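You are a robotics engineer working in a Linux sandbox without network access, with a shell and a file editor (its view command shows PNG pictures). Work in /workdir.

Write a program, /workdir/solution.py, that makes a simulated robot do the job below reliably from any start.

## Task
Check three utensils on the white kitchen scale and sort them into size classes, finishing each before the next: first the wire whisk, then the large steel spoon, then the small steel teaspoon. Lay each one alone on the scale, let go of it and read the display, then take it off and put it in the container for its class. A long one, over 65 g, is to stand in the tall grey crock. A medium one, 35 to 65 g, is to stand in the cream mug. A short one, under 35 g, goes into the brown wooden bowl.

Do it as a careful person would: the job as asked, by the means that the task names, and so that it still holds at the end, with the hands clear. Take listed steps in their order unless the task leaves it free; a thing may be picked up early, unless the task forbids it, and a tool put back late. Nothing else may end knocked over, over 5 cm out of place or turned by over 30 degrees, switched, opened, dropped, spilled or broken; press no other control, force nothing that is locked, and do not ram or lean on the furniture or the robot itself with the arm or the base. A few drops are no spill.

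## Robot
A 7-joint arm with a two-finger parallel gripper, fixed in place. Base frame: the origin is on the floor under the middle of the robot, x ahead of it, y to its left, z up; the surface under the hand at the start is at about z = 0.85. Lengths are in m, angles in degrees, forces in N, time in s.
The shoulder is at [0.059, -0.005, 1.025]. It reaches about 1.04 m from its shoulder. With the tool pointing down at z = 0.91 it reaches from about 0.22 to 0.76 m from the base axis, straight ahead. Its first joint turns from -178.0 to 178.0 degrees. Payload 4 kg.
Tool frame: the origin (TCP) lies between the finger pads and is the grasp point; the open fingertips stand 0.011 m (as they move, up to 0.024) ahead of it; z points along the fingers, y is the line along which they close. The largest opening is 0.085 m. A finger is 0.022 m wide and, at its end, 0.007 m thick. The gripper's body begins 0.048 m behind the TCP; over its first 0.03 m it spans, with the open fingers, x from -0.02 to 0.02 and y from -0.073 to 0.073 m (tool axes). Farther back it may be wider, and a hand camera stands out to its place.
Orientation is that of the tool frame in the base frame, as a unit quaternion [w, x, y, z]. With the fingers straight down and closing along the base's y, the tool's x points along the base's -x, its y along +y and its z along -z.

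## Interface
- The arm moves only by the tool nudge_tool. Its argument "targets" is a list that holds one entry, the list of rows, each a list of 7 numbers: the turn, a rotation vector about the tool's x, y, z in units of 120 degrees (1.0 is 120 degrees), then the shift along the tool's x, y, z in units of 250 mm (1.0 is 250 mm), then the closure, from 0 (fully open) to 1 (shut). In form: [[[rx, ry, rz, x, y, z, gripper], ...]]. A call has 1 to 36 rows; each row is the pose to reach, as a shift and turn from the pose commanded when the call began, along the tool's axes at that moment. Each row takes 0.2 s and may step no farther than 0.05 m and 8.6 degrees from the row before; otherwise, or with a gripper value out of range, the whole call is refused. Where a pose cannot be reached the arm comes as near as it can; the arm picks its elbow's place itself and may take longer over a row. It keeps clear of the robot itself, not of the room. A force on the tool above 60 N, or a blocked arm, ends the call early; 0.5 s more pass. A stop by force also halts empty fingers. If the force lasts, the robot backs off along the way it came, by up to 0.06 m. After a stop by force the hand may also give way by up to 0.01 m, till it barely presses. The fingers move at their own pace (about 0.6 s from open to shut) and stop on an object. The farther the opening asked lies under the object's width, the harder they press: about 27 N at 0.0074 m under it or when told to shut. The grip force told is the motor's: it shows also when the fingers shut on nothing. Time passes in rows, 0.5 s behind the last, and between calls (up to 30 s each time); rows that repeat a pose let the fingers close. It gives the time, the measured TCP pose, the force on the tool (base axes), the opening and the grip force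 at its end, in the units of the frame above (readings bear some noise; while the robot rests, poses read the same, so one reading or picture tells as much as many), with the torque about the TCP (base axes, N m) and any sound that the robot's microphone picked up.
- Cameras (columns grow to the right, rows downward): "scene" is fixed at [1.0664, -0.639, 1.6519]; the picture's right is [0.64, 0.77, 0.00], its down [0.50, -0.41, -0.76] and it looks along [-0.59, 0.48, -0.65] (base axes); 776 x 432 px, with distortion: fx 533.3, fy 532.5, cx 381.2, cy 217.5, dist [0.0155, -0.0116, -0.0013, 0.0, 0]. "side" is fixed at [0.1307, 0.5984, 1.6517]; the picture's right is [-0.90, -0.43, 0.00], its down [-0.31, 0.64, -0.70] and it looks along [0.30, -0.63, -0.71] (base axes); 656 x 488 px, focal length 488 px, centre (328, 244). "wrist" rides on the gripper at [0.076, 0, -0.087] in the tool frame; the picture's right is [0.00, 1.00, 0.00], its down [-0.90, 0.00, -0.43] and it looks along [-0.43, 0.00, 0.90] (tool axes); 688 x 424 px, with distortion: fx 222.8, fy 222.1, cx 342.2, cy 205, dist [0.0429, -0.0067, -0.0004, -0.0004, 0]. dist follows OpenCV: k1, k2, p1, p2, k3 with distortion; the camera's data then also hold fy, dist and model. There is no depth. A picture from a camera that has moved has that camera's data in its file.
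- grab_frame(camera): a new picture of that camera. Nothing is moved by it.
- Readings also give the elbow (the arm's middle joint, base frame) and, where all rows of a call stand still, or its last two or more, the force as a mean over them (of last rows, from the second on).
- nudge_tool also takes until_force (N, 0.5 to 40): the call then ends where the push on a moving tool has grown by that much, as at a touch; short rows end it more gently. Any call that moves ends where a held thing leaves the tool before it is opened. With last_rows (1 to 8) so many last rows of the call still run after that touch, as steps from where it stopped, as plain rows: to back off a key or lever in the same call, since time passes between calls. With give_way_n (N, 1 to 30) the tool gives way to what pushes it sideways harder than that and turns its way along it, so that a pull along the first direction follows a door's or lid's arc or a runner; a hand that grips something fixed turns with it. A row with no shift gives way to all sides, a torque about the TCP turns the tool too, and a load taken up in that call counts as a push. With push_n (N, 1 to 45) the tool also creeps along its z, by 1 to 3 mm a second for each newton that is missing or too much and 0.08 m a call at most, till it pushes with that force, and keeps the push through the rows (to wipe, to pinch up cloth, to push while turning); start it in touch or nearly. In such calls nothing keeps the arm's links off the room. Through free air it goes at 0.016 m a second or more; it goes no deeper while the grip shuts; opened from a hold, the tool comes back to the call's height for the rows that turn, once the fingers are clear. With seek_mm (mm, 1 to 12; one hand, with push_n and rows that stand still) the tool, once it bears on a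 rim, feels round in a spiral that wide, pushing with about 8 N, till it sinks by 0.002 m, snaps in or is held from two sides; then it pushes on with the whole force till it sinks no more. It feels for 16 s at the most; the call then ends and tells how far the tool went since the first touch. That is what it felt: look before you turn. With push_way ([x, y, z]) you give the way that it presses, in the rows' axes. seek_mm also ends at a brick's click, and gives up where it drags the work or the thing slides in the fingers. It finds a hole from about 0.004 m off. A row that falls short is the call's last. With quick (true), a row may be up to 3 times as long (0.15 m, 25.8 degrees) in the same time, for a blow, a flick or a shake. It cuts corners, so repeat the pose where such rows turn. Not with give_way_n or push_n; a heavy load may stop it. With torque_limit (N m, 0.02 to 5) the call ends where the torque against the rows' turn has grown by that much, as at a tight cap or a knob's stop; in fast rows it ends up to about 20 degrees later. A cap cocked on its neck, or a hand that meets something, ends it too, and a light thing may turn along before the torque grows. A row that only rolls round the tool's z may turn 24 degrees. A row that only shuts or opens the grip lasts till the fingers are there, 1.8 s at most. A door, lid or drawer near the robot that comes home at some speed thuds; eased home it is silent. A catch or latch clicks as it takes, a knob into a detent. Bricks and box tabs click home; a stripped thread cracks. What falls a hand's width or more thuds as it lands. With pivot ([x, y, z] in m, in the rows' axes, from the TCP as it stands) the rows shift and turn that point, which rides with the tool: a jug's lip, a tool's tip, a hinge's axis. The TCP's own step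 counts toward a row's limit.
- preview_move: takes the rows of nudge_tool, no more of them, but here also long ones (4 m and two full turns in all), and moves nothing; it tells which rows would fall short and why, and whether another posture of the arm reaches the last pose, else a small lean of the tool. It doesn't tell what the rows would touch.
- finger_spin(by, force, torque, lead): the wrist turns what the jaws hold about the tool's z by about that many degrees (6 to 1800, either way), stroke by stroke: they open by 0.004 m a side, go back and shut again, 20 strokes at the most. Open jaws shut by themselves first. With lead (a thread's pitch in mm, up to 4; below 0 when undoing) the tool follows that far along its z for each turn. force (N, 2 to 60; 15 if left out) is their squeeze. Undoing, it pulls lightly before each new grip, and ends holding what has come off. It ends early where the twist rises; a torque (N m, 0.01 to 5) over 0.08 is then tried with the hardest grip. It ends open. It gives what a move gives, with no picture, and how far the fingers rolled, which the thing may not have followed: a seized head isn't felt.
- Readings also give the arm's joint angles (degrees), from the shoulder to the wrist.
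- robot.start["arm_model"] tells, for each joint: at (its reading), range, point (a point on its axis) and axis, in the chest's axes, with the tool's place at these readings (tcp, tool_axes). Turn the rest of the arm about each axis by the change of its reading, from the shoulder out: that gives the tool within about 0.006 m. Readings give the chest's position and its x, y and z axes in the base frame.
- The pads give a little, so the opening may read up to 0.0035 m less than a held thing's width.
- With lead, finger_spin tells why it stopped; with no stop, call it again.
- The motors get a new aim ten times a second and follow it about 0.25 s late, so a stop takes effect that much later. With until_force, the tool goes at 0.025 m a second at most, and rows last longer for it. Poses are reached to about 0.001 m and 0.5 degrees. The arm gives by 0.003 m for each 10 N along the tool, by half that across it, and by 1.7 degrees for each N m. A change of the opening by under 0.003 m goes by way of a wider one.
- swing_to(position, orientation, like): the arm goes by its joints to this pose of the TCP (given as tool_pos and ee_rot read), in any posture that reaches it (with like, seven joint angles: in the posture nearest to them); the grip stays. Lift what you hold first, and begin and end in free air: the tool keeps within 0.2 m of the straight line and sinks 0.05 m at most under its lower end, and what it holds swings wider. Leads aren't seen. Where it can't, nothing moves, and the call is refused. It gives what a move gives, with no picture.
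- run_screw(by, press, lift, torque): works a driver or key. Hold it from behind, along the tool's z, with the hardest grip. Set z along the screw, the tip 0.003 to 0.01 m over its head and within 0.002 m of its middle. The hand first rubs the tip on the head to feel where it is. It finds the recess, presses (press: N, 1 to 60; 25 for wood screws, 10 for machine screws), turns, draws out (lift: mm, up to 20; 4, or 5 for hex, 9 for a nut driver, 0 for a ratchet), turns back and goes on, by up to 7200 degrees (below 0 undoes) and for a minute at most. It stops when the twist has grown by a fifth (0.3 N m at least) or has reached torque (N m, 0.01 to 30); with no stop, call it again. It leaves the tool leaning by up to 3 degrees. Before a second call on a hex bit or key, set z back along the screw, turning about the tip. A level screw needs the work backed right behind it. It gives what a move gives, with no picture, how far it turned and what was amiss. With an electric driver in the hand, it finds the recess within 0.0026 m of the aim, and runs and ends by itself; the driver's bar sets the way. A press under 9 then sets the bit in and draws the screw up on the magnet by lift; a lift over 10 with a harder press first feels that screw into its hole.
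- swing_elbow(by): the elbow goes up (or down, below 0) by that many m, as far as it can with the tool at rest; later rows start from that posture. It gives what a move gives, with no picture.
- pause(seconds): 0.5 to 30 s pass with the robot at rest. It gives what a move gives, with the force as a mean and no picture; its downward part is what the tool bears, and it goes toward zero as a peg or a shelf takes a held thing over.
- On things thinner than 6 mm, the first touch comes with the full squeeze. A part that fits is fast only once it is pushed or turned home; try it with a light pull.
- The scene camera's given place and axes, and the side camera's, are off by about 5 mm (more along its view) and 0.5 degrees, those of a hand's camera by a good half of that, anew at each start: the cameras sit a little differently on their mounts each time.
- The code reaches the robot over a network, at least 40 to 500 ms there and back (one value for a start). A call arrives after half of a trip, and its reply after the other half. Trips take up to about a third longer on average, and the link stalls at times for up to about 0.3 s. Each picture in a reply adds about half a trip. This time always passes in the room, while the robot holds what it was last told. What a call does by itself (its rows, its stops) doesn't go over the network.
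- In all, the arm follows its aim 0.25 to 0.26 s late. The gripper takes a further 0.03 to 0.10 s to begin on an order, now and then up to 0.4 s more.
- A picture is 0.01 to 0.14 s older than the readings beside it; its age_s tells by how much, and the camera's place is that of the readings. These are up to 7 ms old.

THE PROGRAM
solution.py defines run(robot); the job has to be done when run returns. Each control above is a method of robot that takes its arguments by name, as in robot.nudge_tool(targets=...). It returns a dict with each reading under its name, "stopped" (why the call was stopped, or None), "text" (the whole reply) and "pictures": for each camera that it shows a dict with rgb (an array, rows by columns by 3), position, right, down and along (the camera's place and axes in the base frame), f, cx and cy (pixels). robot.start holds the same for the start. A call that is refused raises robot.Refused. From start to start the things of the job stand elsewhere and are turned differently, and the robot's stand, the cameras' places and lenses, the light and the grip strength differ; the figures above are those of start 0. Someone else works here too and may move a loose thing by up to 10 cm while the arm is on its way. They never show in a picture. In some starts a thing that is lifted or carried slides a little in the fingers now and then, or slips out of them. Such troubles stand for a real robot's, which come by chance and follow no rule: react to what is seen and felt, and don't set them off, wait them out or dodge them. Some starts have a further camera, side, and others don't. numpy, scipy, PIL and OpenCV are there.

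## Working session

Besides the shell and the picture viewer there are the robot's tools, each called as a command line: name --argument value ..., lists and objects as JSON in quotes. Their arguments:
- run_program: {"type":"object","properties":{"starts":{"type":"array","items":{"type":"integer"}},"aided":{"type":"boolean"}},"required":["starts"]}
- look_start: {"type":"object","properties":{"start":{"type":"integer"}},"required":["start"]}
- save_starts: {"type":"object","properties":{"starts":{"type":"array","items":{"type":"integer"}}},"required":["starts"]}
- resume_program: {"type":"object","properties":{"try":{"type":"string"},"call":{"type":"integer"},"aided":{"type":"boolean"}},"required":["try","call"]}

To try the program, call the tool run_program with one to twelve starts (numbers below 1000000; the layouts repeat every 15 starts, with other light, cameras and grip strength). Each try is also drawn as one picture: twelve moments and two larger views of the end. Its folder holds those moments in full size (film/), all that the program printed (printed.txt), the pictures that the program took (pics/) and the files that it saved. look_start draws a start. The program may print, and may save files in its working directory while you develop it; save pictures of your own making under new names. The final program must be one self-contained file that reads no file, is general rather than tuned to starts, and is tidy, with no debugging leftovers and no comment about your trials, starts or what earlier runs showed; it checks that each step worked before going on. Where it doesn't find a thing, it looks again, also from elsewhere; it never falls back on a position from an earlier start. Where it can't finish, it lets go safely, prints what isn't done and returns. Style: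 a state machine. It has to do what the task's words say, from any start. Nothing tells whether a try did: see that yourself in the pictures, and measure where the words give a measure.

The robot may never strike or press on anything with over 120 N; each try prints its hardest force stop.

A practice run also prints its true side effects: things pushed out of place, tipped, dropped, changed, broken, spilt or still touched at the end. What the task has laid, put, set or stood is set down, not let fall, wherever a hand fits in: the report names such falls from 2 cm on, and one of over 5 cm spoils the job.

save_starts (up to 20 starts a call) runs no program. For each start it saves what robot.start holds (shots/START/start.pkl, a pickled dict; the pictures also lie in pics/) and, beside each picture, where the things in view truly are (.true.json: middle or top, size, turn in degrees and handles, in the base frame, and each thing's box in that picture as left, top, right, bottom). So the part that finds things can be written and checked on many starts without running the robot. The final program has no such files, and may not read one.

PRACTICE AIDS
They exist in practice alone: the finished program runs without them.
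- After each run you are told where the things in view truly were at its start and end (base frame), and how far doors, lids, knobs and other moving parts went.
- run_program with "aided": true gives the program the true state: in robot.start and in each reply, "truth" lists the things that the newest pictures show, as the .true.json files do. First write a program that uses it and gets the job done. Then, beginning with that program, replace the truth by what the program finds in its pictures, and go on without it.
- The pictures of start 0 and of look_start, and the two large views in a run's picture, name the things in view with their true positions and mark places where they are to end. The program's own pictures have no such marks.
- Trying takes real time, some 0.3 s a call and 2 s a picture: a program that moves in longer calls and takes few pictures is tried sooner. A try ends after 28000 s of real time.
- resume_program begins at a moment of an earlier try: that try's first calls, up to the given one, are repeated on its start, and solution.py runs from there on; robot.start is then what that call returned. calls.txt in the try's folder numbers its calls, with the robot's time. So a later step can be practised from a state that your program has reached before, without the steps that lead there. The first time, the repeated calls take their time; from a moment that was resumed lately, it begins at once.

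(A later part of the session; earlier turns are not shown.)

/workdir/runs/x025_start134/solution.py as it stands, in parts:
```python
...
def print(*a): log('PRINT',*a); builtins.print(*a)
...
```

run_program --starts '[50010,61006,72002,83013,94009,105005,116001,127012,138008,149004,160000,171011]' --aided false

```text
start 50010: the program ran to its end; ended at 422 s after 214 calls; force stops 0; side effects: none; picture: runs/031_start50010/film.png
truly, at the start (base frame, m): whisk middle [0.34, -0.492, 0.873], turned -10.0 degrees; kitchen scale pan top [0.468, -0.148, 0.868], turned -90.0 degrees; utensil crock middle [0.802, 0.189, 0.93], turned 22.0 degrees; tablespoon middle [0.311, 0.059, 0.859], turned -68.0 degrees; mug middle [0.784, -0.169, 0.897], turned 100.0 degrees; teaspoon middle [0.349, 0.244, 0.857], turned -123.0 degrees; wooden bowl middle [0.549, 0.177, 0.882], turned -157.0 degrees; kitchen scale tare button middle [0.364, -0.203, 0.869], slid to -0.0 (shut 0.0, open 0.002); kitchen scale middle [0.45, -0.148, 0.859], turned -90.0 degrees
truly, at the end (base frame, m): whisk middle [0.829, 0.195, 0.979], turned -168.0 degrees; kitchen scale pan top [0.468, -0.148, 0.868], turned -90.0 degrees; utensil crock middle [0.802, 0.189, 0.93], turned 22.0 degrees; tablespoon middle [0.817, -0.194, 0.934], turned 166.0 degrees; mug middle [0.784, -0.169, 0.897], turned 100.0 degrees; teaspoon middle [0.579, 0.187, 0.894], turned -161.0 degrees; wooden bowl middle [0.55, 0.177, 0.882], turned -158.0 degrees; kitchen scale middle [0.45, -0.148, 0.859], turned -90.0 degrees; kitchen scale tare button middle [0.364, -0.203, 0.869], slid to -0.0 (shut 0.0, open 0.002)
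truly, parts that move: kitchen scale tare button slides from 0 (shut) to 2 (open) mm: -0 at the start, -0 to -0 on the way, -0 at the end; left hot plate heat dial turns from 210 (shut) to 0 (open) degrees: 210 at the start, 210 to 210 on the way, 210 at the end; dial turns from 0 (shut) to 355 (open) degrees: 0 at the start, 0 to 0 on the way, 0 at the end; right hot plate heat dial turns from 210 (shut) to 0 (open) degrees: 210 at the start, 210 to 210 on the way, 210 at the end
whisk: 75 g, for the crock
whisk: in the crock
tablespoon: the handle is not in the fingers
tablespoon: 46 g, for the mug
tablespoon: in the mug
teaspoon: 24 g, for the bowl
teaspoon: in the bowl

start 61006: the program ran to its end; ended at 376 s after 193 calls; force stops 0; side effects: none; picture: runs/031_start61006/film.png
truly, at the start (base frame, m): whisk middle [0.583, -0.024, 0.873], turned 90.0 degrees; kitchen scale pan top [0.445, 0.217, 0.868], turned -45.0 degrees; utensil crock middle [0.441, 0.653, 0.93], turned 52.0 degrees; tablespoon middle [0.235, 0.306, 0.859], turned 32.0 degrees; mug middle [0.692, 0.335, 0.897], turned 122.0 degrees; teaspoon middle [0.133, 0.424, 0.857], turned 26.0 degrees; wooden bowl middle [0.242, 0.564, 0.882], turned 46.0 degrees; kitchen scale middle [0.432, 0.204, 0.859], turned -45.0 degrees; kitchen scale tare button middle [0.41, 0.105, 0.869], slid to -0.0 (shut 0.0, open 0.002)
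truly, at the end (base frame, m): whisk middle [0.46, 0.674, 0.978], turned -124.0 degrees; kitchen scale pan top [0.445, 0.217, 0.868], turned -45.0 degrees; utensil crock middle [0.441, 0.653, 0.93], turned 52.0 degrees; tablespoon middle [0.728, 0.334, 0.934], turned -156.0 degrees; mug middle [0.692, 0.335, 0.897], turned 122.0 degrees; teaspoon middle [0.247, 0.6, 0.895], turned -99.0 degrees; wooden bowl middle [0.24, 0.567, 0.882], turned 40.0 degrees; kitchen scale middle [0.432, 0.204, 0.859], turned -45.0 degrees
truly, parts that move: kitchen scale tare button slides from 0 (shut) to 2 (open) mm: -0 at the start, -0 to -0 on the way, -0 at the end; left hot plate heat dial turns from 210 (shut) to 0 (open) degrees: 210 at the start, 210 to 210 on the way, 210 at the end; dial turns from 0 (shut) to 355 (open) degrees: 0 at the start, 0 to 0 on the way, 0 at the end
whisk: 75 g, for the crock
whisk: in the crock
tablespoon: 46 g, for the mug
tablespoon: in the mug
teaspoon: 24 g, for the bowl
teaspoon: in the bowl

start 72002: the program ran to its end; ended at 386 s after 194 calls; force stops 0; side effects: none; picture: runs/031_start72002/film.png
truly, at the start (base frame, m): whisk middle [0.706, 0.014, 0.873], turned 131.0 degrees; kitchen scale pan top [0.481, 0.181, 0.868], turned -45.0 degrees; utensil crock middle [0.478, 0.639, 0.93], turned 179.0 degrees; tablespoon middle [0.247, 0.119, 0.859], turned 140.0 degrees; mug middle [0.701, 0.29, 0.897], turned -45.0 degrees; teaspoon middle [0.305, 0.251, 0.857], turned -37.0 degrees; wooden bowl middle [0.229, 0.513, 0.882], turned -94.0 degrees
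truly, at the end (base frame, m): whisk middle [0.49, 0.649, 0.97], turned -126.0 degrees; kitchen scale pan top [0.481, 0.181, 0.868], turned -45.0 degrees; utensil crock middle [0.478, 0.639, 0.93], turned 179.0 degrees; tablespoon middle [0.716, 0.315, 0.934], turned -155.0 degrees; mug middle [0.701, 0.29, 0.897], turned -45.0 degrees; teaspoon middle [0.242, 0.544, 0.895], turned -109.0 degrees; wooden bowl middle [0.229, 0.514, 0.882], turned -94.0 degrees; kitchen scale middle [0.469, 0.168, 0.859], turned -45.0 degrees
truly, parts that move: kitchen scale tare button slides from 0 (shut) to 2 (open) mm: -0 at the start, -0 to -0 on the way, -0 at the end; left hot plate heat dial turns from 210 (shut) to 0 (open) degrees: 210 at the start, 210 to 210 on the way, 210 at the end; dial turns from 0 (shut) to 355 (open) degrees: 0 at the start, 0 to 0 on the way, 0 at the end
whisk: 75 g, for the crock
whisk: in the crock
tablespoon: 46 g, for the mug
tablespoon: in the mug
teaspoon: 24 g, for the bowl
teaspoon: in the bowl

start 83013: the program ran to its end; ended at 434 s after 195 calls; force stops 0; side effects: none; picture: runs/031_start83013/film.png
truly, at the start (base frame, m): whisk middle [0.356, -0.166, 0.873], turned 84.0 degrees; kitchen scale pan top [0.34, 0.15, 0.868], turned -90.0 degrees; utensil crock middle [0.665, 0.23, 0.93], turned -180.0 degrees; tablespoon middle [0.252, 0.33, 0.859], turned 0.0 degrees; mug middle [0.545, 0.083, 0.897], turned -46.0 degrees; teaspoon middle [0.32, 0.624, 0.857], turned 135.0 degrees; wooden bowl middle [0.614, 0.511, 0.882], turned -172.0 degrees; kitchen scale tare button middle [0.236, 0.095, 0.869], slid to -0.0 (shut 0.0, open 0.002); kitchen scale middle [0.322, 0.15, 0.859], turned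 -90.0 degrees
truly, at the end (base frame, m): whisk middle [0.678, 0.235, 0.97], turned -156.0 degrees; kitchen scale pan top [0.34, 0.15, 0.868], turned -90.0 degrees; utensil crock middle [0.665, 0.23, 0.93], turned -180.0 degrees; tablespoon middle [0.552, 0.072, 0.934], turned 131.0 degrees; mug middle [0.545, 0.083, 0.897], turned -46.0 degrees; teaspoon middle [0.64, 0.534, 0.895], turned -139.0 degrees; wooden bowl middle [0.614, 0.511, 0.882], turned -172.0 degrees; enamel milk pot middle [0.859, 0.272, 0.9], turned -115.0 degrees; kitchen scale middle [0.322, 0.15, 0.859], turned -90.0 degrees; cereal tin lid middle [0.945, 0.55, 0.989], turned -84.0 degrees; cereal tin middle [0.945, 0.55, 0.92], turned -84.0 degrees
truly, parts that move: kitchen scale tare button slides from 0 (shut) to 2 (open) mm: -0 at the start, -0 to -0 on the way, -0 at the end; left hot plate heat dial turns from 210 (shut) to 0 (open) degrees: 210 at the start, 210 to 210 on the way, 210 at the end; dial turns from 0 (shut) to 355 (open) degrees: 0 at the start, 0 to 0 on the way, 0 at the end
whisk: 75 g, for the crock
whisk: in the crock
tablespoon: 46 g, for the mug
tablespoon: in the mug
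teaspoon: 24 g, for the bowl
teaspoon: in the bowl

start 94009: the program ran to its end; ended at 399 s after 204 calls; force stops 0; side effects: none; picture: runs/031_start94009/film.png
truly, at the start (base frame, m): whisk middle [0.74, -0.188, 0.873], turned 15.0 degrees; kitchen scale pan top [0.6, 0.062, 0.868], turned -45.0 degrees; utensil crock middle [0.679, 0.243, 0.93], turned 116.0 degrees; tablespoon middle [0.341, 0.088, 0.859], turned -123.0 degrees; mug middle [0.819, 0.171, 0.897], turned -45.0 degrees; teaspoon middle [0.192, 0.17, 0.857], turned 128.0 degrees; wooden bowl middle [0.565, 0.575, 0.882], turned -16.0 degrees; kitchen scale tare button middle [0.566, -0.051, 0.869], slid to -0.0 (shut 0.0, open 0.002); kitchen scale middle [0.588, 0.049, 0.859], turned -45.0 degrees
truly, at the end (base frame, m): whisk middle [0.686, 0.256, 0.97], turned -109.0 degrees; kitchen scale pan top [0.6, 0.062, 0.868], turned -45.0 degrees; utensil crock middle [0.679, 0.243, 0.93], turned 116.0 degrees; tablespoon middle [0.823, 0.209, 0.934], turned -121.0 degrees; mug middle [0.819, 0.171, 0.897], turned -45.0 degrees; teaspoon middle [0.589, 0.596, 0.896], turned -120.0 degrees; wooden bowl middle [0.565, 0.575, 0.882], turned -16.0 degrees; cereal tin lid middle [0.774, 0.633, 0.989], turned -39.0 degrees; strawberry middle [0.286, 0.71, 0.912], turned 151.0 degrees; cereal tin middle [0.774, 0.633, 0.92], turned -39.0 degrees; strawberry middle [0.278, 0.697, 0.891], turned -162.0 degrees; strawberry middle [0.281, 0.737, 0.891], turned 57.0 degrees; strawberry middle [0.24, 0.696, 0.889], turned -109.0 degrees; cereal bowl middle [0.254, 0.721, 0.893], turned -45.0 degrees; strawberry middle [0.259, 0.721, 0.882], turned -176.0 degrees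; strawberry middle [0.235, 0.729, 0.909], turned -21.0 degrees
truly, parts that move: kitchen scale tare button slides from 0 (shut) to 2 (open) mm: -0 at the start, -0 to -0 on the way, -0 at the end; dial turns from 0 (shut) to 355 (open) degrees: 0 at the start, 0 to 0 on the way, 0 at the end; left hot plate heat dial turns from 210 (shut) to 0 (open) degrees: 210 at the start, 210 to 210 on the way, 210 at the end
whisk: 75 g, for the crock
whisk: in the crock
tablespoon: 46 g, for the mug
tablespoon: in the mug
teaspoon: 24 g, for the bowl
teaspoon: it is not seen between the fingers
teaspoon: in the bowl

start 105005: the program ran to its end; ended at 412 s after 195 calls; force stops 0; side effects: none; picture: runs/031_start105005/film.png
truly, at the start (base frame, m): whisk middle [0.298, -0.446, 0.873], turned -116.0 degrees; kitchen scale pan top [0.468, -0.193, 0.868], turned -90.0 degrees; utensil crock middle [0.695, 0.052, 0.93], turned -160.0 degrees; tablespoon middle [0.442, -0.03, 0.859], turned 7.0 degrees; mug middle [0.7, -0.271, 0.897], turned -90.0 degrees; teaspoon middle [0.354, 0.163, 0.857], turned -50.0 degrees; wooden bowl middle [0.528, 0.233, 0.882], turned -180.0 degrees
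truly, at the end (base frame, m): whisk middle [0.709, 0.048, 0.97], turned -179.0 degrees; kitchen scale pan top [0.468, -0.193, 0.868], turned -90.0 degrees; utensil crock middle [0.695, 0.052, 0.93], turned -160.0 degrees; tablespoon middle [0.729, -0.263, 0.934], turned 159.0 degrees; mug middle [0.7, -0.271, 0.897], turned -90.0 degrees; teaspoon middle [0.561, 0.247, 0.895], turned -158.0 degrees; wooden bowl middle [0.529, 0.236, 0.882], turned 176.0 degrees; kitchen scale middle [0.45, -0.193, 0.859], turned -90.0 degrees; strawberry middle [0.663, 0.522, 0.889], turned -154.0 degrees; strawberry middle [0.704, 0.499, 0.912], turned 106.0 degrees
truly, parts that move: kitchen scale tare button slides from 0 (shut) to 2 (open) mm: -0 at the start, -0 to -0 on the way, -0 at the end; dial turns from 0 (shut) to 355 (open) degrees: 0 at the start, 0 to 0 on the way, 0 at the end
whisk: 75 g, for the crock
whisk: in the crock
tablespoon: 46 g, for the mug
tablespoon: in the mug
teaspoon: 24 g, for the bowl
teaspoon: in the bowl

start 116001: the program ran to its end; ended at 450 s after 227 calls; force stops 0; side effects: none; picture: runs/031_start116001/film.png
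truly, at the start (base frame, m): whisk middle [0.416, -0.115, 0.873], turned -117.0 degrees; kitchen scale pan top [0.468, 0.173, 0.868], turned -90.0 degrees; utensil crock middle [0.726, 0.263, 0.93], turned -137.0 degrees; tablespoon middle [0.397, 0.373, 0.859], turned 4.0 degrees; mug middle [0.745, 0.058, 0.897], turned -1.0 degrees; teaspoon middle [0.39, 0.669, 0.857], turned -66.0 degrees; wooden bowl middle [0.595, 0.547, 0.882], turned 14.0 degrees; kitchen scale tare button middle [0.364, 0.118, 0.869], slid to -0.0 (shut 0.0, open 0.002); kitchen scale middle [0.45, 0.173, 0.859], turned -90.0 degrees; trivet middle [0.655, -0.102, 0.859], turned -86.0 degrees
truly, at the end (base frame, m): whisk middle [0.741, 0.264, 0.969], turned -166.0 degrees; kitchen scale pan top [0.468, 0.173, 0.868], turned -90.0 degrees; utensil crock middle [0.726, 0.263, 0.93], turned -137.0 degrees; tablespoon middle [0.757, 0.063, 0.934], turned -178.0 degrees; mug middle [0.745, 0.058, 0.897], turned -1.0 degrees; teaspoon middle [0.618, 0.568, 0.895], turned -136.0 degrees; wooden bowl middle [0.595, 0.547, 0.882], turned 14.0 degrees; kitchen scale middle [0.45, 0.173, 0.859], turned -90.0 degrees; kitchen scale tare button middle [0.364, 0.118, 0.869], slid to -0.0 (shut 0.0, open 0.002)
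truly, parts that move: kitchen scale tare button slides from 0 (shut) to 2 (open) mm: -0 at the start, -0 to -0 on the way, -0 at the end; left hot plate heat dial turns from 210 (shut) to 0 (open) degrees: 210 at the start, 210 to 210 on the way, 210 at the end; right hot plate heat dial turns from 210 (shut) to 0 (open) degrees: 210 at the start, 210 to 210 on the way, 210 at the end; dial turns from 0 (shut) to 355 (open) degrees: 0 at the start, 0 to 0 on the way, 0 at the end
whisk: 75 g, for the crock
whisk: in the crock
tablespoon: the handle is not in the fingers
tablespoon: 46 g, for the mug
tablespoon: the handle is not in the fingers
tablespoon: in the mug
teaspoon: 24 g, for the bowl
teaspoon: in the bowl

start 127012: the program ran to its end; ended at 516 s after 224 calls; force stops 0; side effects: none; picture: runs/031_start127012/film.png
truly, at the start (base frame, m): whisk middle [0.319, -0.462, 0.873], turned -52.0 degrees; kitchen scale pan top [0.418, -0.088, 0.868], turned -90.0 degrees; utensil crock middle [0.785, 0.225, 0.93], turned -81.0 degrees; tablespoon middle [0.289, 0.156, 0.859], turned -124.0 degrees; mug middle [0.622, -0.131, 0.897], turned 116.0 degrees; teaspoon middle [0.369, 0.311, 0.857], turned -169.0 degrees; wooden bowl middle [0.548, 0.137, 0.882], turned 131.0 degrees; kitchen scale middle [0.4, -0.088, 0.859], turned -90.0 degrees; kitchen scale tare button middle [0.314, -0.143, 0.869], slid to -0.0 (shut 0.0, open 0.002)
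truly, at the end (base frame, m): whisk middle [0.798, 0.23, 0.97], turned -158.0 degrees; kitchen scale pan top [0.418, -0.088, 0.868], turned -90.0 degrees; utensil crock middle [0.785, 0.225, 0.93], turned -81.0 degrees; tablespoon middle [0.66, -0.153, 0.934], turned 166.0 degrees; mug middle [0.622, -0.131, 0.897], turned 116.0 degrees; teaspoon middle [0.581, 0.148, 0.895], turned -162.0 degrees; wooden bowl middle [0.55, 0.137, 0.882], turned 134.0 degrees; kitchen scale middle [0.4, -0.088, 0.859], turned -90.0 degrees; kitchen scale tare button middle [0.314, -0.143, 0.869], slid to -0.0 (shut 0.0, open 0.002)
truly, parts that move: kitchen scale tare button slides from 0 (shut) to 2 (open) mm: -0 at the start, -0 to -0 on the way, -0 at the end; left hot plate heat dial turns from 210 (shut) to 0 (open) degrees: 210 at the start, 210 to 210 on the way, 210 at the end; dial turns from 0 (shut) to 355 (open) degrees: 0 at the start, 0 to 0 on the way, 0 at the end; right hot plate heat dial turns from 210 (shut) to 0 (open) degrees: 210 at the start, 210 to 210 on the way, 210 at the end
whisk: 75 g, for the crock
whisk: in the crock
tablespoon: it is not seen between the fingers
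tablespoon: 46 g, for the mug
tablespoon: the handle is not in the fingers
tablespoon: in the mug
teaspoon: 24 g, for the bowl
teaspoon: in the bowl

start 138008: the program ran to its end; ended at 459 s after 202 calls; force stops 0; side effects: none; picture: runs/031_start138008/film.png
truly, at the start (base frame, m): whisk middle [0.302, -0.562, 0.873], turned 89.0 degrees; kitchen scale pan top [0.427, -0.2, 0.868], turned -90.0 degrees; utensil crock middle [0.597, -0.017, 0.93], turned -115.0 degrees; tablespoon middle [0.294, -0.003, 0.859], turned 95.0 degrees; mug middle [0.752, -0.267, 0.897], turned 150.0 degrees; teaspoon middle [0.426, 0.062, 0.857], turned -161.0 degrees; wooden bowl middle [0.735, 0.235, 0.882], turned 160.0 degrees
truly, at the end (base frame, m): whisk middle [0.611, -0.02, 0.97], turned 174.0 degrees; kitchen scale pan top [0.427, -0.2, 0.868], turned -90.0 degrees; utensil crock middle [0.597, -0.017, 0.93], turned -115.0 degrees; tablespoon middle [0.797, -0.285, 0.934], turned 154.0 degrees; mug middle [0.752, -0.267, 0.897], turned 150.0 degrees; teaspoon middle [0.765, 0.245, 0.894], turned -162.0 degrees; wooden bowl middle [0.736, 0.235, 0.882], turned 160.0 degrees; cereal tin lid middle [0.995, 0.2, 0.989], turned -84.0 degrees; cereal tin middle [0.995, 0.2, 0.92], turned -84.0 degrees; strawberry middle [0.704, 0.599, 0.912], turned 106.0 degrees; strawberry middle [0.69, 0.596, 0.891], turned 153.0 degrees; enamel milk pot middle [0.946, -0.078, 0.9], turned -115.0 degrees
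truly, parts that move: kitchen scale tare button slides from 0 (shut) to 2 (open) mm: -0 at the start, -0 to -0 on the way, -0 at the end; left hot plate heat dial turns from 210 (shut) to 0 (open) degrees: 210 at the start, 210 to 210 on the way, 210 at the end; dial turns from 0 (shut) to 355 (open) degrees: 0 at the start, 0 to 0 on the way, 0 at the end; right hot plate heat dial turns from 210 (shut) to 0 (open) degrees: 210 at the start, 210 to 210 on the way, 210 at the end
whisk: 75 g, for the crock
whisk: in the crock
tablespoon: 46 g, for the mug
tablespoon: in the mug
teaspoon: 24 g, for the bowl
teaspoon: in the bowl

start 149004: the program ran to its end; ended at 494 s after 242 calls; force stops 0; side effects: none; picture: runs/031_start149004/film.png
truly, at the start (base frame, m): whisk middle [0.296, -0.518, 0.873], turned 38.0 degrees; kitchen scale pan top [0.418, -0.255, 0.868], turned -90.0 degrees; utensil crock middle [0.637, -0.185, 0.93], turned 167.0 degrees; tablespoon middle [0.411, -0.042, 0.859], turned -177.0 degrees; mug middle [0.65, -0.333, 0.897], turned -90.0 degrees; teaspoon middle [0.298, 0.207, 0.857], turned 15.0 degrees; wooden bowl middle [0.709, 0.062, 0.882], turned 156.0 degrees; kitchen scale tare button middle [0.314, -0.31, 0.869], slid to -0.0 (shut 0.0, open 0.002); kitchen scale middle [0.4, -0.255, 0.859], turned -90.0 degrees
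truly, at the end (base frame, m): whisk middle [0.652, -0.186, 0.97], turned 163.0 degrees; kitchen scale pan top [0.418, -0.255, 0.868], turned -90.0 degrees; utensil crock middle [0.637, -0.185, 0.93], turned 167.0 degrees; tablespoon middle [0.679, -0.305, 0.934], turned -163.0 degrees; mug middle [0.65, -0.333, 0.897], turned -90.0 degrees; teaspoon middle [0.745, 0.056, 0.896], turned -162.0 degrees; wooden bowl middle [0.709, 0.062, 0.882], turned 156.0 degrees; cereal tin lid middle [0.945, 0.05, 0.989], turned -84.0 degrees; cereal tin middle [0.945, 0.05, 0.92], turned -84.0 degrees; enamel milk pot middle [0.937, -0.133, 0.9], turned -115.0 degrees; kitchen scale middle [0.4, -0.255, 0.859], turned -90.0 degrees; strawberry middle [0.654, 0.449, 0.912], turned 106.0 degrees; strawberry middle [0.64, 0.446, 0.891], turned 153.0 degrees
truly, parts that move: kitchen scale tare button slides from 0 (shut) to 2 (open) mm: -0 at the start, -0 to -0 on the way, -0 at the end; dial turns from 0 (shut) to 355 (open) degrees: 0 at the start, 0 to 0 on the way, 0 at the end; left hot plate heat dial turns from 210 (shut) to 0 (open) degrees: 210 at the start, 210 to 210 on the way, 210 at the end
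whisk: 75 g, for the crock
whisk: the handle is not in the fingers
whisk: in the crock
tablespoon: the handle is not in the fingers
tablespoon: 46 g, for the mug
tablespoon: in the mug
teaspoon: it is not seen between the fingers
teaspoon: 24 g, for the bowl
teaspoon: in the bowl

start 160000: the program ran to its end; ended at 415 s after 193 calls; force stops 0; side effects: none; picture: runs/031_start160000/film.png
truly, at the start (base frame, m): whisk middle [0.27, -0.032, 0.872], turned 15.0 degrees; kitchen scale pan top [0.418, 0.143, 0.868], turned -90.0 degrees; utensil crock middle [0.688, 0.317, 0.93], turned -154.0 degrees; tablespoon middle [0.246, 0.537, 0.859], turned -147.0 degrees; mug middle [0.763, 0.138, 0.897], turned -8.0 degrees; teaspoon middle [0.373, 0.347, 0.857], turned 63.0 degrees; wooden bowl middle [0.483, 0.549, 0.882], turned 56.0 degrees
truly, at the end (base frame, m): whisk middle [0.701, 0.324, 0.97], turned -151.0 degrees; kitchen scale pan top [0.418, 0.143, 0.868], turned -90.0 degrees; utensil crock middle [0.688, 0.317, 0.93], turned -154.0 degrees; tablespoon middle [0.775, 0.145, 0.934], turned -172.0 degrees; mug middle [0.763, 0.138, 0.897], turned -8.0 degrees; teaspoon middle [0.502, 0.572, 0.894], turned -129.0 degrees; wooden bowl middle [0.483, 0.549, 0.882], turned 56.0 degrees; kitchen scale middle [0.4, 0.143, 0.859], turned -90.0 degrees; kitchen scale tare button middle [0.314, 0.088, 0.869], slid to -0.0 (shut 0.0, open 0.002)
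truly, parts that move: kitchen scale tare button slides from 0 (shut) to 2 (open) mm: -0 at the start, -0 to -0 on the way, -0 at the end; left hot plate heat dial turns from 210 (shut) to 0 (open) degrees: 210 at the start, 210 to 210 on the way, 210 at the end; dial turns from 0 (shut) to 355 (open) degrees: 0 at the start, 0 to 0 on the way, 0 at the end; right hot plate heat dial turns from 210 (shut) to 0 (open) degrees: 210 at the start, 210 to 210 on the way, 210 at the end
whisk: 75 g, for the crock
whisk: in the crock
tablespoon: 46 g, for the mug
tablespoon: in the mug
teaspoon: 24 g, for the bowl
teaspoon: in the bowl

start 171011: the program ran to its end; ended at 505 s after 243 calls; force stops 0; side effects: none; picture: runs/031_start171011/film.png
truly, at the start (base frame, m): whisk middle [0.321, -0.397, 0.873], turned -130.0 degrees; kitchen scale pan top [0.468, -0.104, 0.868], turned -90.0 degrees; utensil crock middle [0.803, 0.19, 0.93], turned 150.0 degrees; tablespoon middle [0.384, 0.294, 0.859], turned 166.0 degrees; mug middle [0.7, -0.182, 0.897], turned -90.0 degrees; teaspoon middle [0.295, 0.061, 0.857], turned -123.0 degrees; wooden bowl middle [0.552, 0.118, 0.882], turned 4.0 degrees; kitchen scale tare button middle [0.364, -0.159, 0.869], slid to -0.0 (shut 0.0, open 0.002); kitchen scale middle [0.45, -0.104, 0.859], turned -90.0 degrees
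truly, at the end (base frame, m): whisk middle [0.828, 0.194, 0.977], turned -167.0 degrees; kitchen scale pan top [0.468, -0.104, 0.868], turned -90.0 degrees; utensil crock middle [0.803, 0.19, 0.93], turned 150.0 degrees; tablespoon middle [0.73, -0.169, 0.934], turned 167.0 degrees; mug middle [0.7, -0.182, 0.897], turned -90.0 degrees; teaspoon middle [0.583, 0.123, 0.895], turned -166.0 degrees; wooden bowl middle [0.552, 0.117, 0.882], turned 5.0 degrees; kitchen scale middle [0.45, -0.104, 0.859], turned -90.0 degrees; kitchen scale tare button middle [0.364, -0.159, 0.869], slid to -0.0 (shut 0.0, open 0.002)
truly, parts that move: kitchen scale tare button slides from 0 (shut) to 2 (open) mm: -0 at the start, -0 to -0 on the way, -0 at the end; left hot plate heat dial turns from 210 (shut) to 0 (open) degrees: 210 at the start, 210 to 210 on the way, 210 at the end; dial turns from 0 (shut) to 355 (open) degrees: 0 at the start, 0 to 0 on the way, 0 at the end
whisk: the handle is not in the fingers
whisk: 75 g, for the crock
whisk: in the crock
tablespoon: 46 g, for the mug
tablespoon: the handle is not in the fingers
tablespoon: in the mug
teaspoon: it is not seen between the fingers
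teaspoon: 24 g, for the bowl
teaspoon: in the bowl
```

View /workdir/runs/031_start171011/film.png

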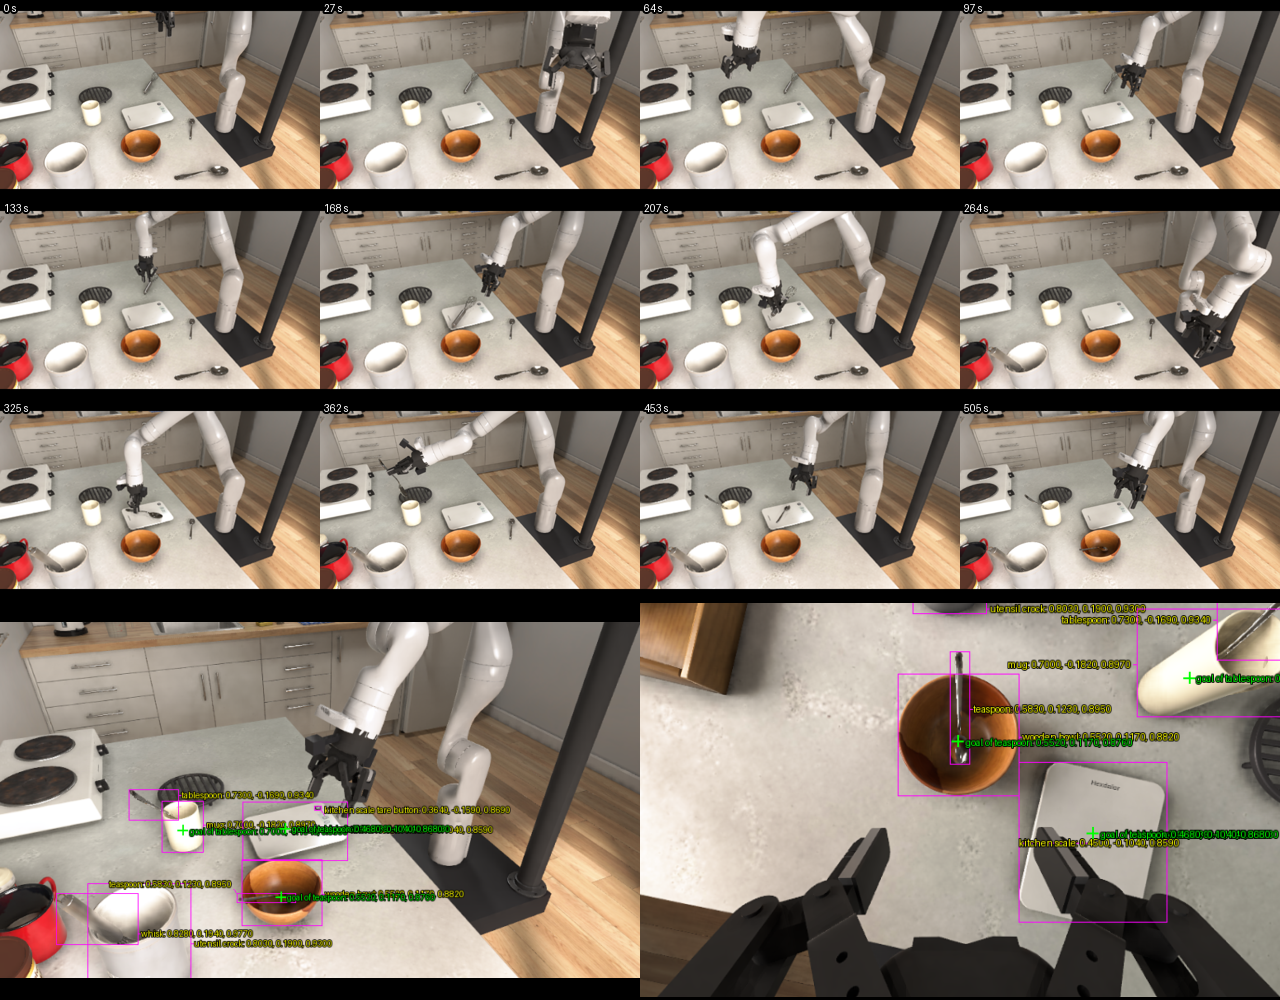

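```bash
cd /workdir && ls runs/031_start50010 runs/031_start50010/film; ls runs/031_start50010/pics | tail -6; cmp solution.py runs/031_start50010/solution.py && echo same; python3 -c "
from PIL import Image; print(Image.open('runs/031_start50010/film.png').size)"
```

```text
runs/031_start50010:
calls.txt
film
film.png
pics
printed.txt
solution.py

runs/031_start50010/film:
00_0s.png
01_25s.png
02_52s.png
03_92s.png
04_112s.png
05_140s.png
06_162s.png
07_218s.png
08_260s.png
09_309s.png
10_367s.png
11_422s.png
228_wrist.json
228_wrist.png
238_scene.json
238_scene.png
246_wrist.json
246_wrist.png
same
(1280, 1000)
```

```bash
cd /workdir && wc -l solution.py && for d in runs/031_*; do cmp -s solution.py $d/solution.py && echo "$d same" || echo "$d DIFFERENT"; done; python3 -m py_compile solution.py && echo compiles; grep -nE "open\(|imread|imwrite|pickle|truth|np\.load|np\.save" solution.py; echo ---; for d in runs/031_*; do echo "== $d"; cat $d/printed.txt | head -40; done
```

```text
1445 solution.py
runs/031_start105005 same
runs/031_start116001 same
runs/031_start127012 same
runs/031_start138008 same
runs/031_start149004 same
runs/031_start160000 same
runs/031_start171011 same
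runs/031_start50010 same
runs/031_start61006 same
runs/031_start72002 same
runs/031_start83013 same
runs/031_start94009 same
compiles
---
== runs/031_start105005
whisk: 75 g, for the crock
whisk: in the crock
tablespoon: 46 g, for the mug
tablespoon: in the mug
teaspoon: 24 g, for the bowl
teaspoon: in the bowl
== runs/031_start116001
whisk: 75 g, for the crock
whisk: in the crock
tablespoon: the handle is not in the fingers
tablespoon: 46 g, for the mug
tablespoon: the handle is not in the fingers
tablespoon: in the mug
teaspoon: 24 g, for the bowl
teaspoon: in the bowl
== runs/031_start127012
whisk: 75 g, for the crock
whisk: in the crock
tablespoon: it is not seen between the fingers
tablespoon: 46 g, for the mug
tablespoon: the handle is not in the fingers
tablespoon: in the mug
teaspoon: 24 g, for the bowl
teaspoon: in the bowl
== runs/031_start138008
whisk: 75 g, for the crock
whisk: in the crock
tablespoon: 46 g, for the mug
tablespoon: in the mug
teaspoon: 24 g, for the bowl
teaspoon: in the bowl
== runs/031_start149004
whisk: 75 g, for the crock
whisk: the handle is not in the fingers
whisk: in the crock
tablespoon: the handle is not in the fingers
tablespoon: 46 g, for the mug
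tablespoon: in the mug
teaspoon: it is not seen between the fingers
teaspoon: 24 g, for the bowl
teaspoon: in the bowl
== runs/031_start160000
whisk: 75 g, for the crock
whisk: in the crock
tablespoon: 46 g, for the mug
tablespoon: in the mug
teaspoon: 24 g, for the bowl
teaspoon: in the bowl
== runs/031_start171011
whisk: the handle is not in the fingers
whisk: 75 g, for the crock
whisk: in the crock
tablespoon: 46 g, for the mug
tablespoon: the handle is not in the fingers
tablespoon: in the mug
teaspoon: it is not seen between the fingers
teaspoon: 24 g, for the bowl
teaspoon: in the bowl
== runs/031_start50010
whisk: 75 g, for the crock
whisk: in the crock
tablespoon: the handle is not in the fingers
tablespoon: 46 g, for the mug
tablespoon: in the mug
teaspoon: 24 g, for the bowl
teaspoon: in the bowl
== runs/031_start61006
whisk: 75 g, for the crock
whisk: in the crock
tablespoon: 46 g, for the mug
tablespoon: in the mug
teaspoon: 24 g, for the bowl
teaspoon: in the bowl
== runs/031_start72002
whisk: 75 g, for the crock
whisk: in the crock
tablespoon: 46 g, for the mug
tablespoon: in the mug
teaspoon: 24 g, for the bowl
teaspoon: in the bowl
== runs/031_start83013
whisk: 75 g, for the crock
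whisk: in the crock
tablespoon: 46 g, for the mug
tablespoon: in the mug
teaspoon: 24 g, for the bowl
teaspoon: in the bowl
== runs/031_start94009
whisk: 75 g, for the crock
whisk: in the crock
tablespoon: 46 g, for the mug
tablespoon: in the mug
teaspoon: 24 g, for the bowl
teaspoon: it is not seen between the fingers
teaspoon: in the bowl
```

View /workdir/runs/031_start50010/film.png

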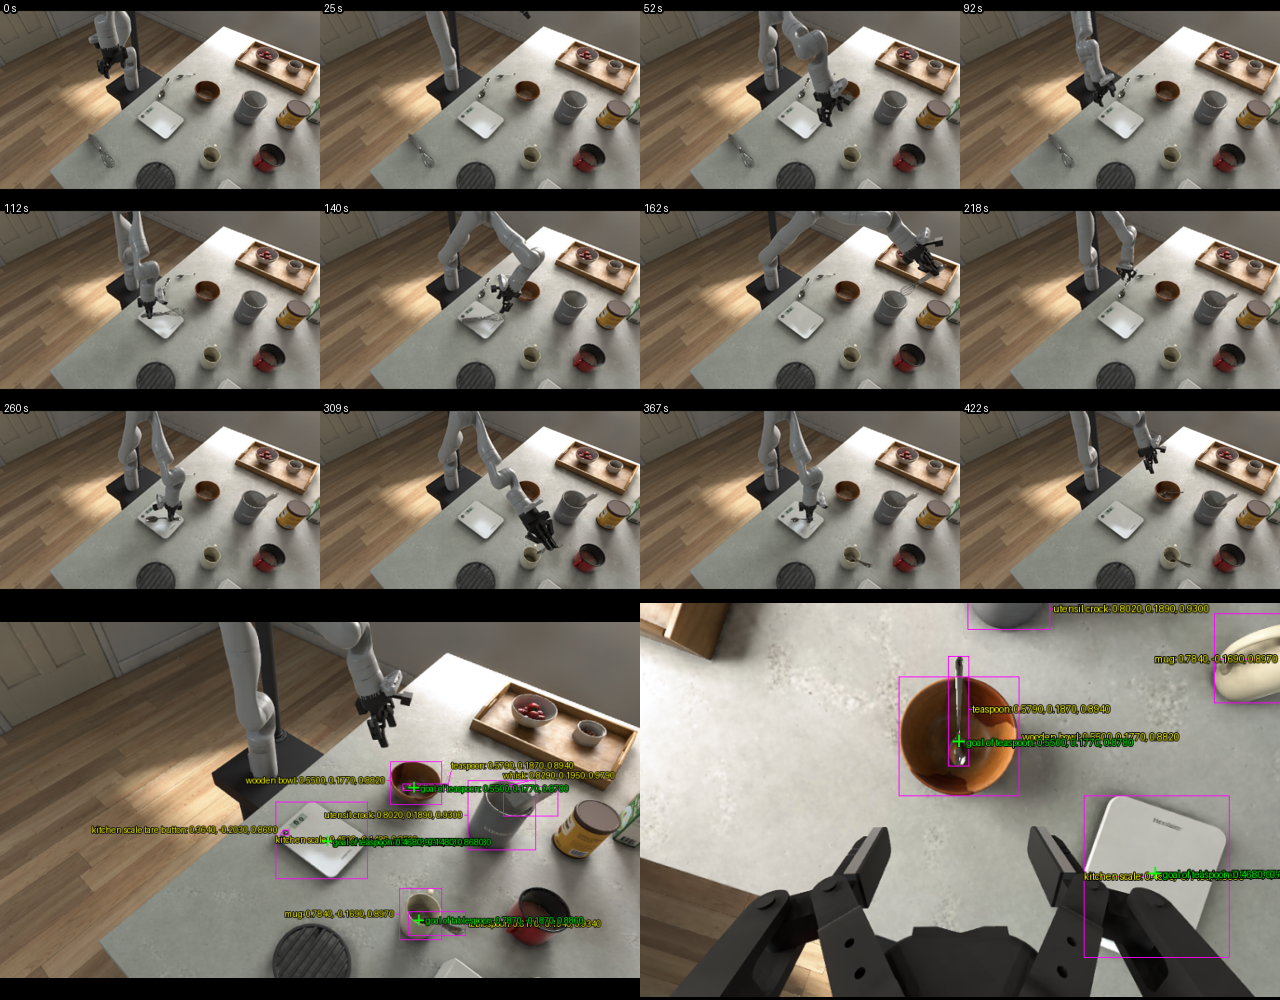

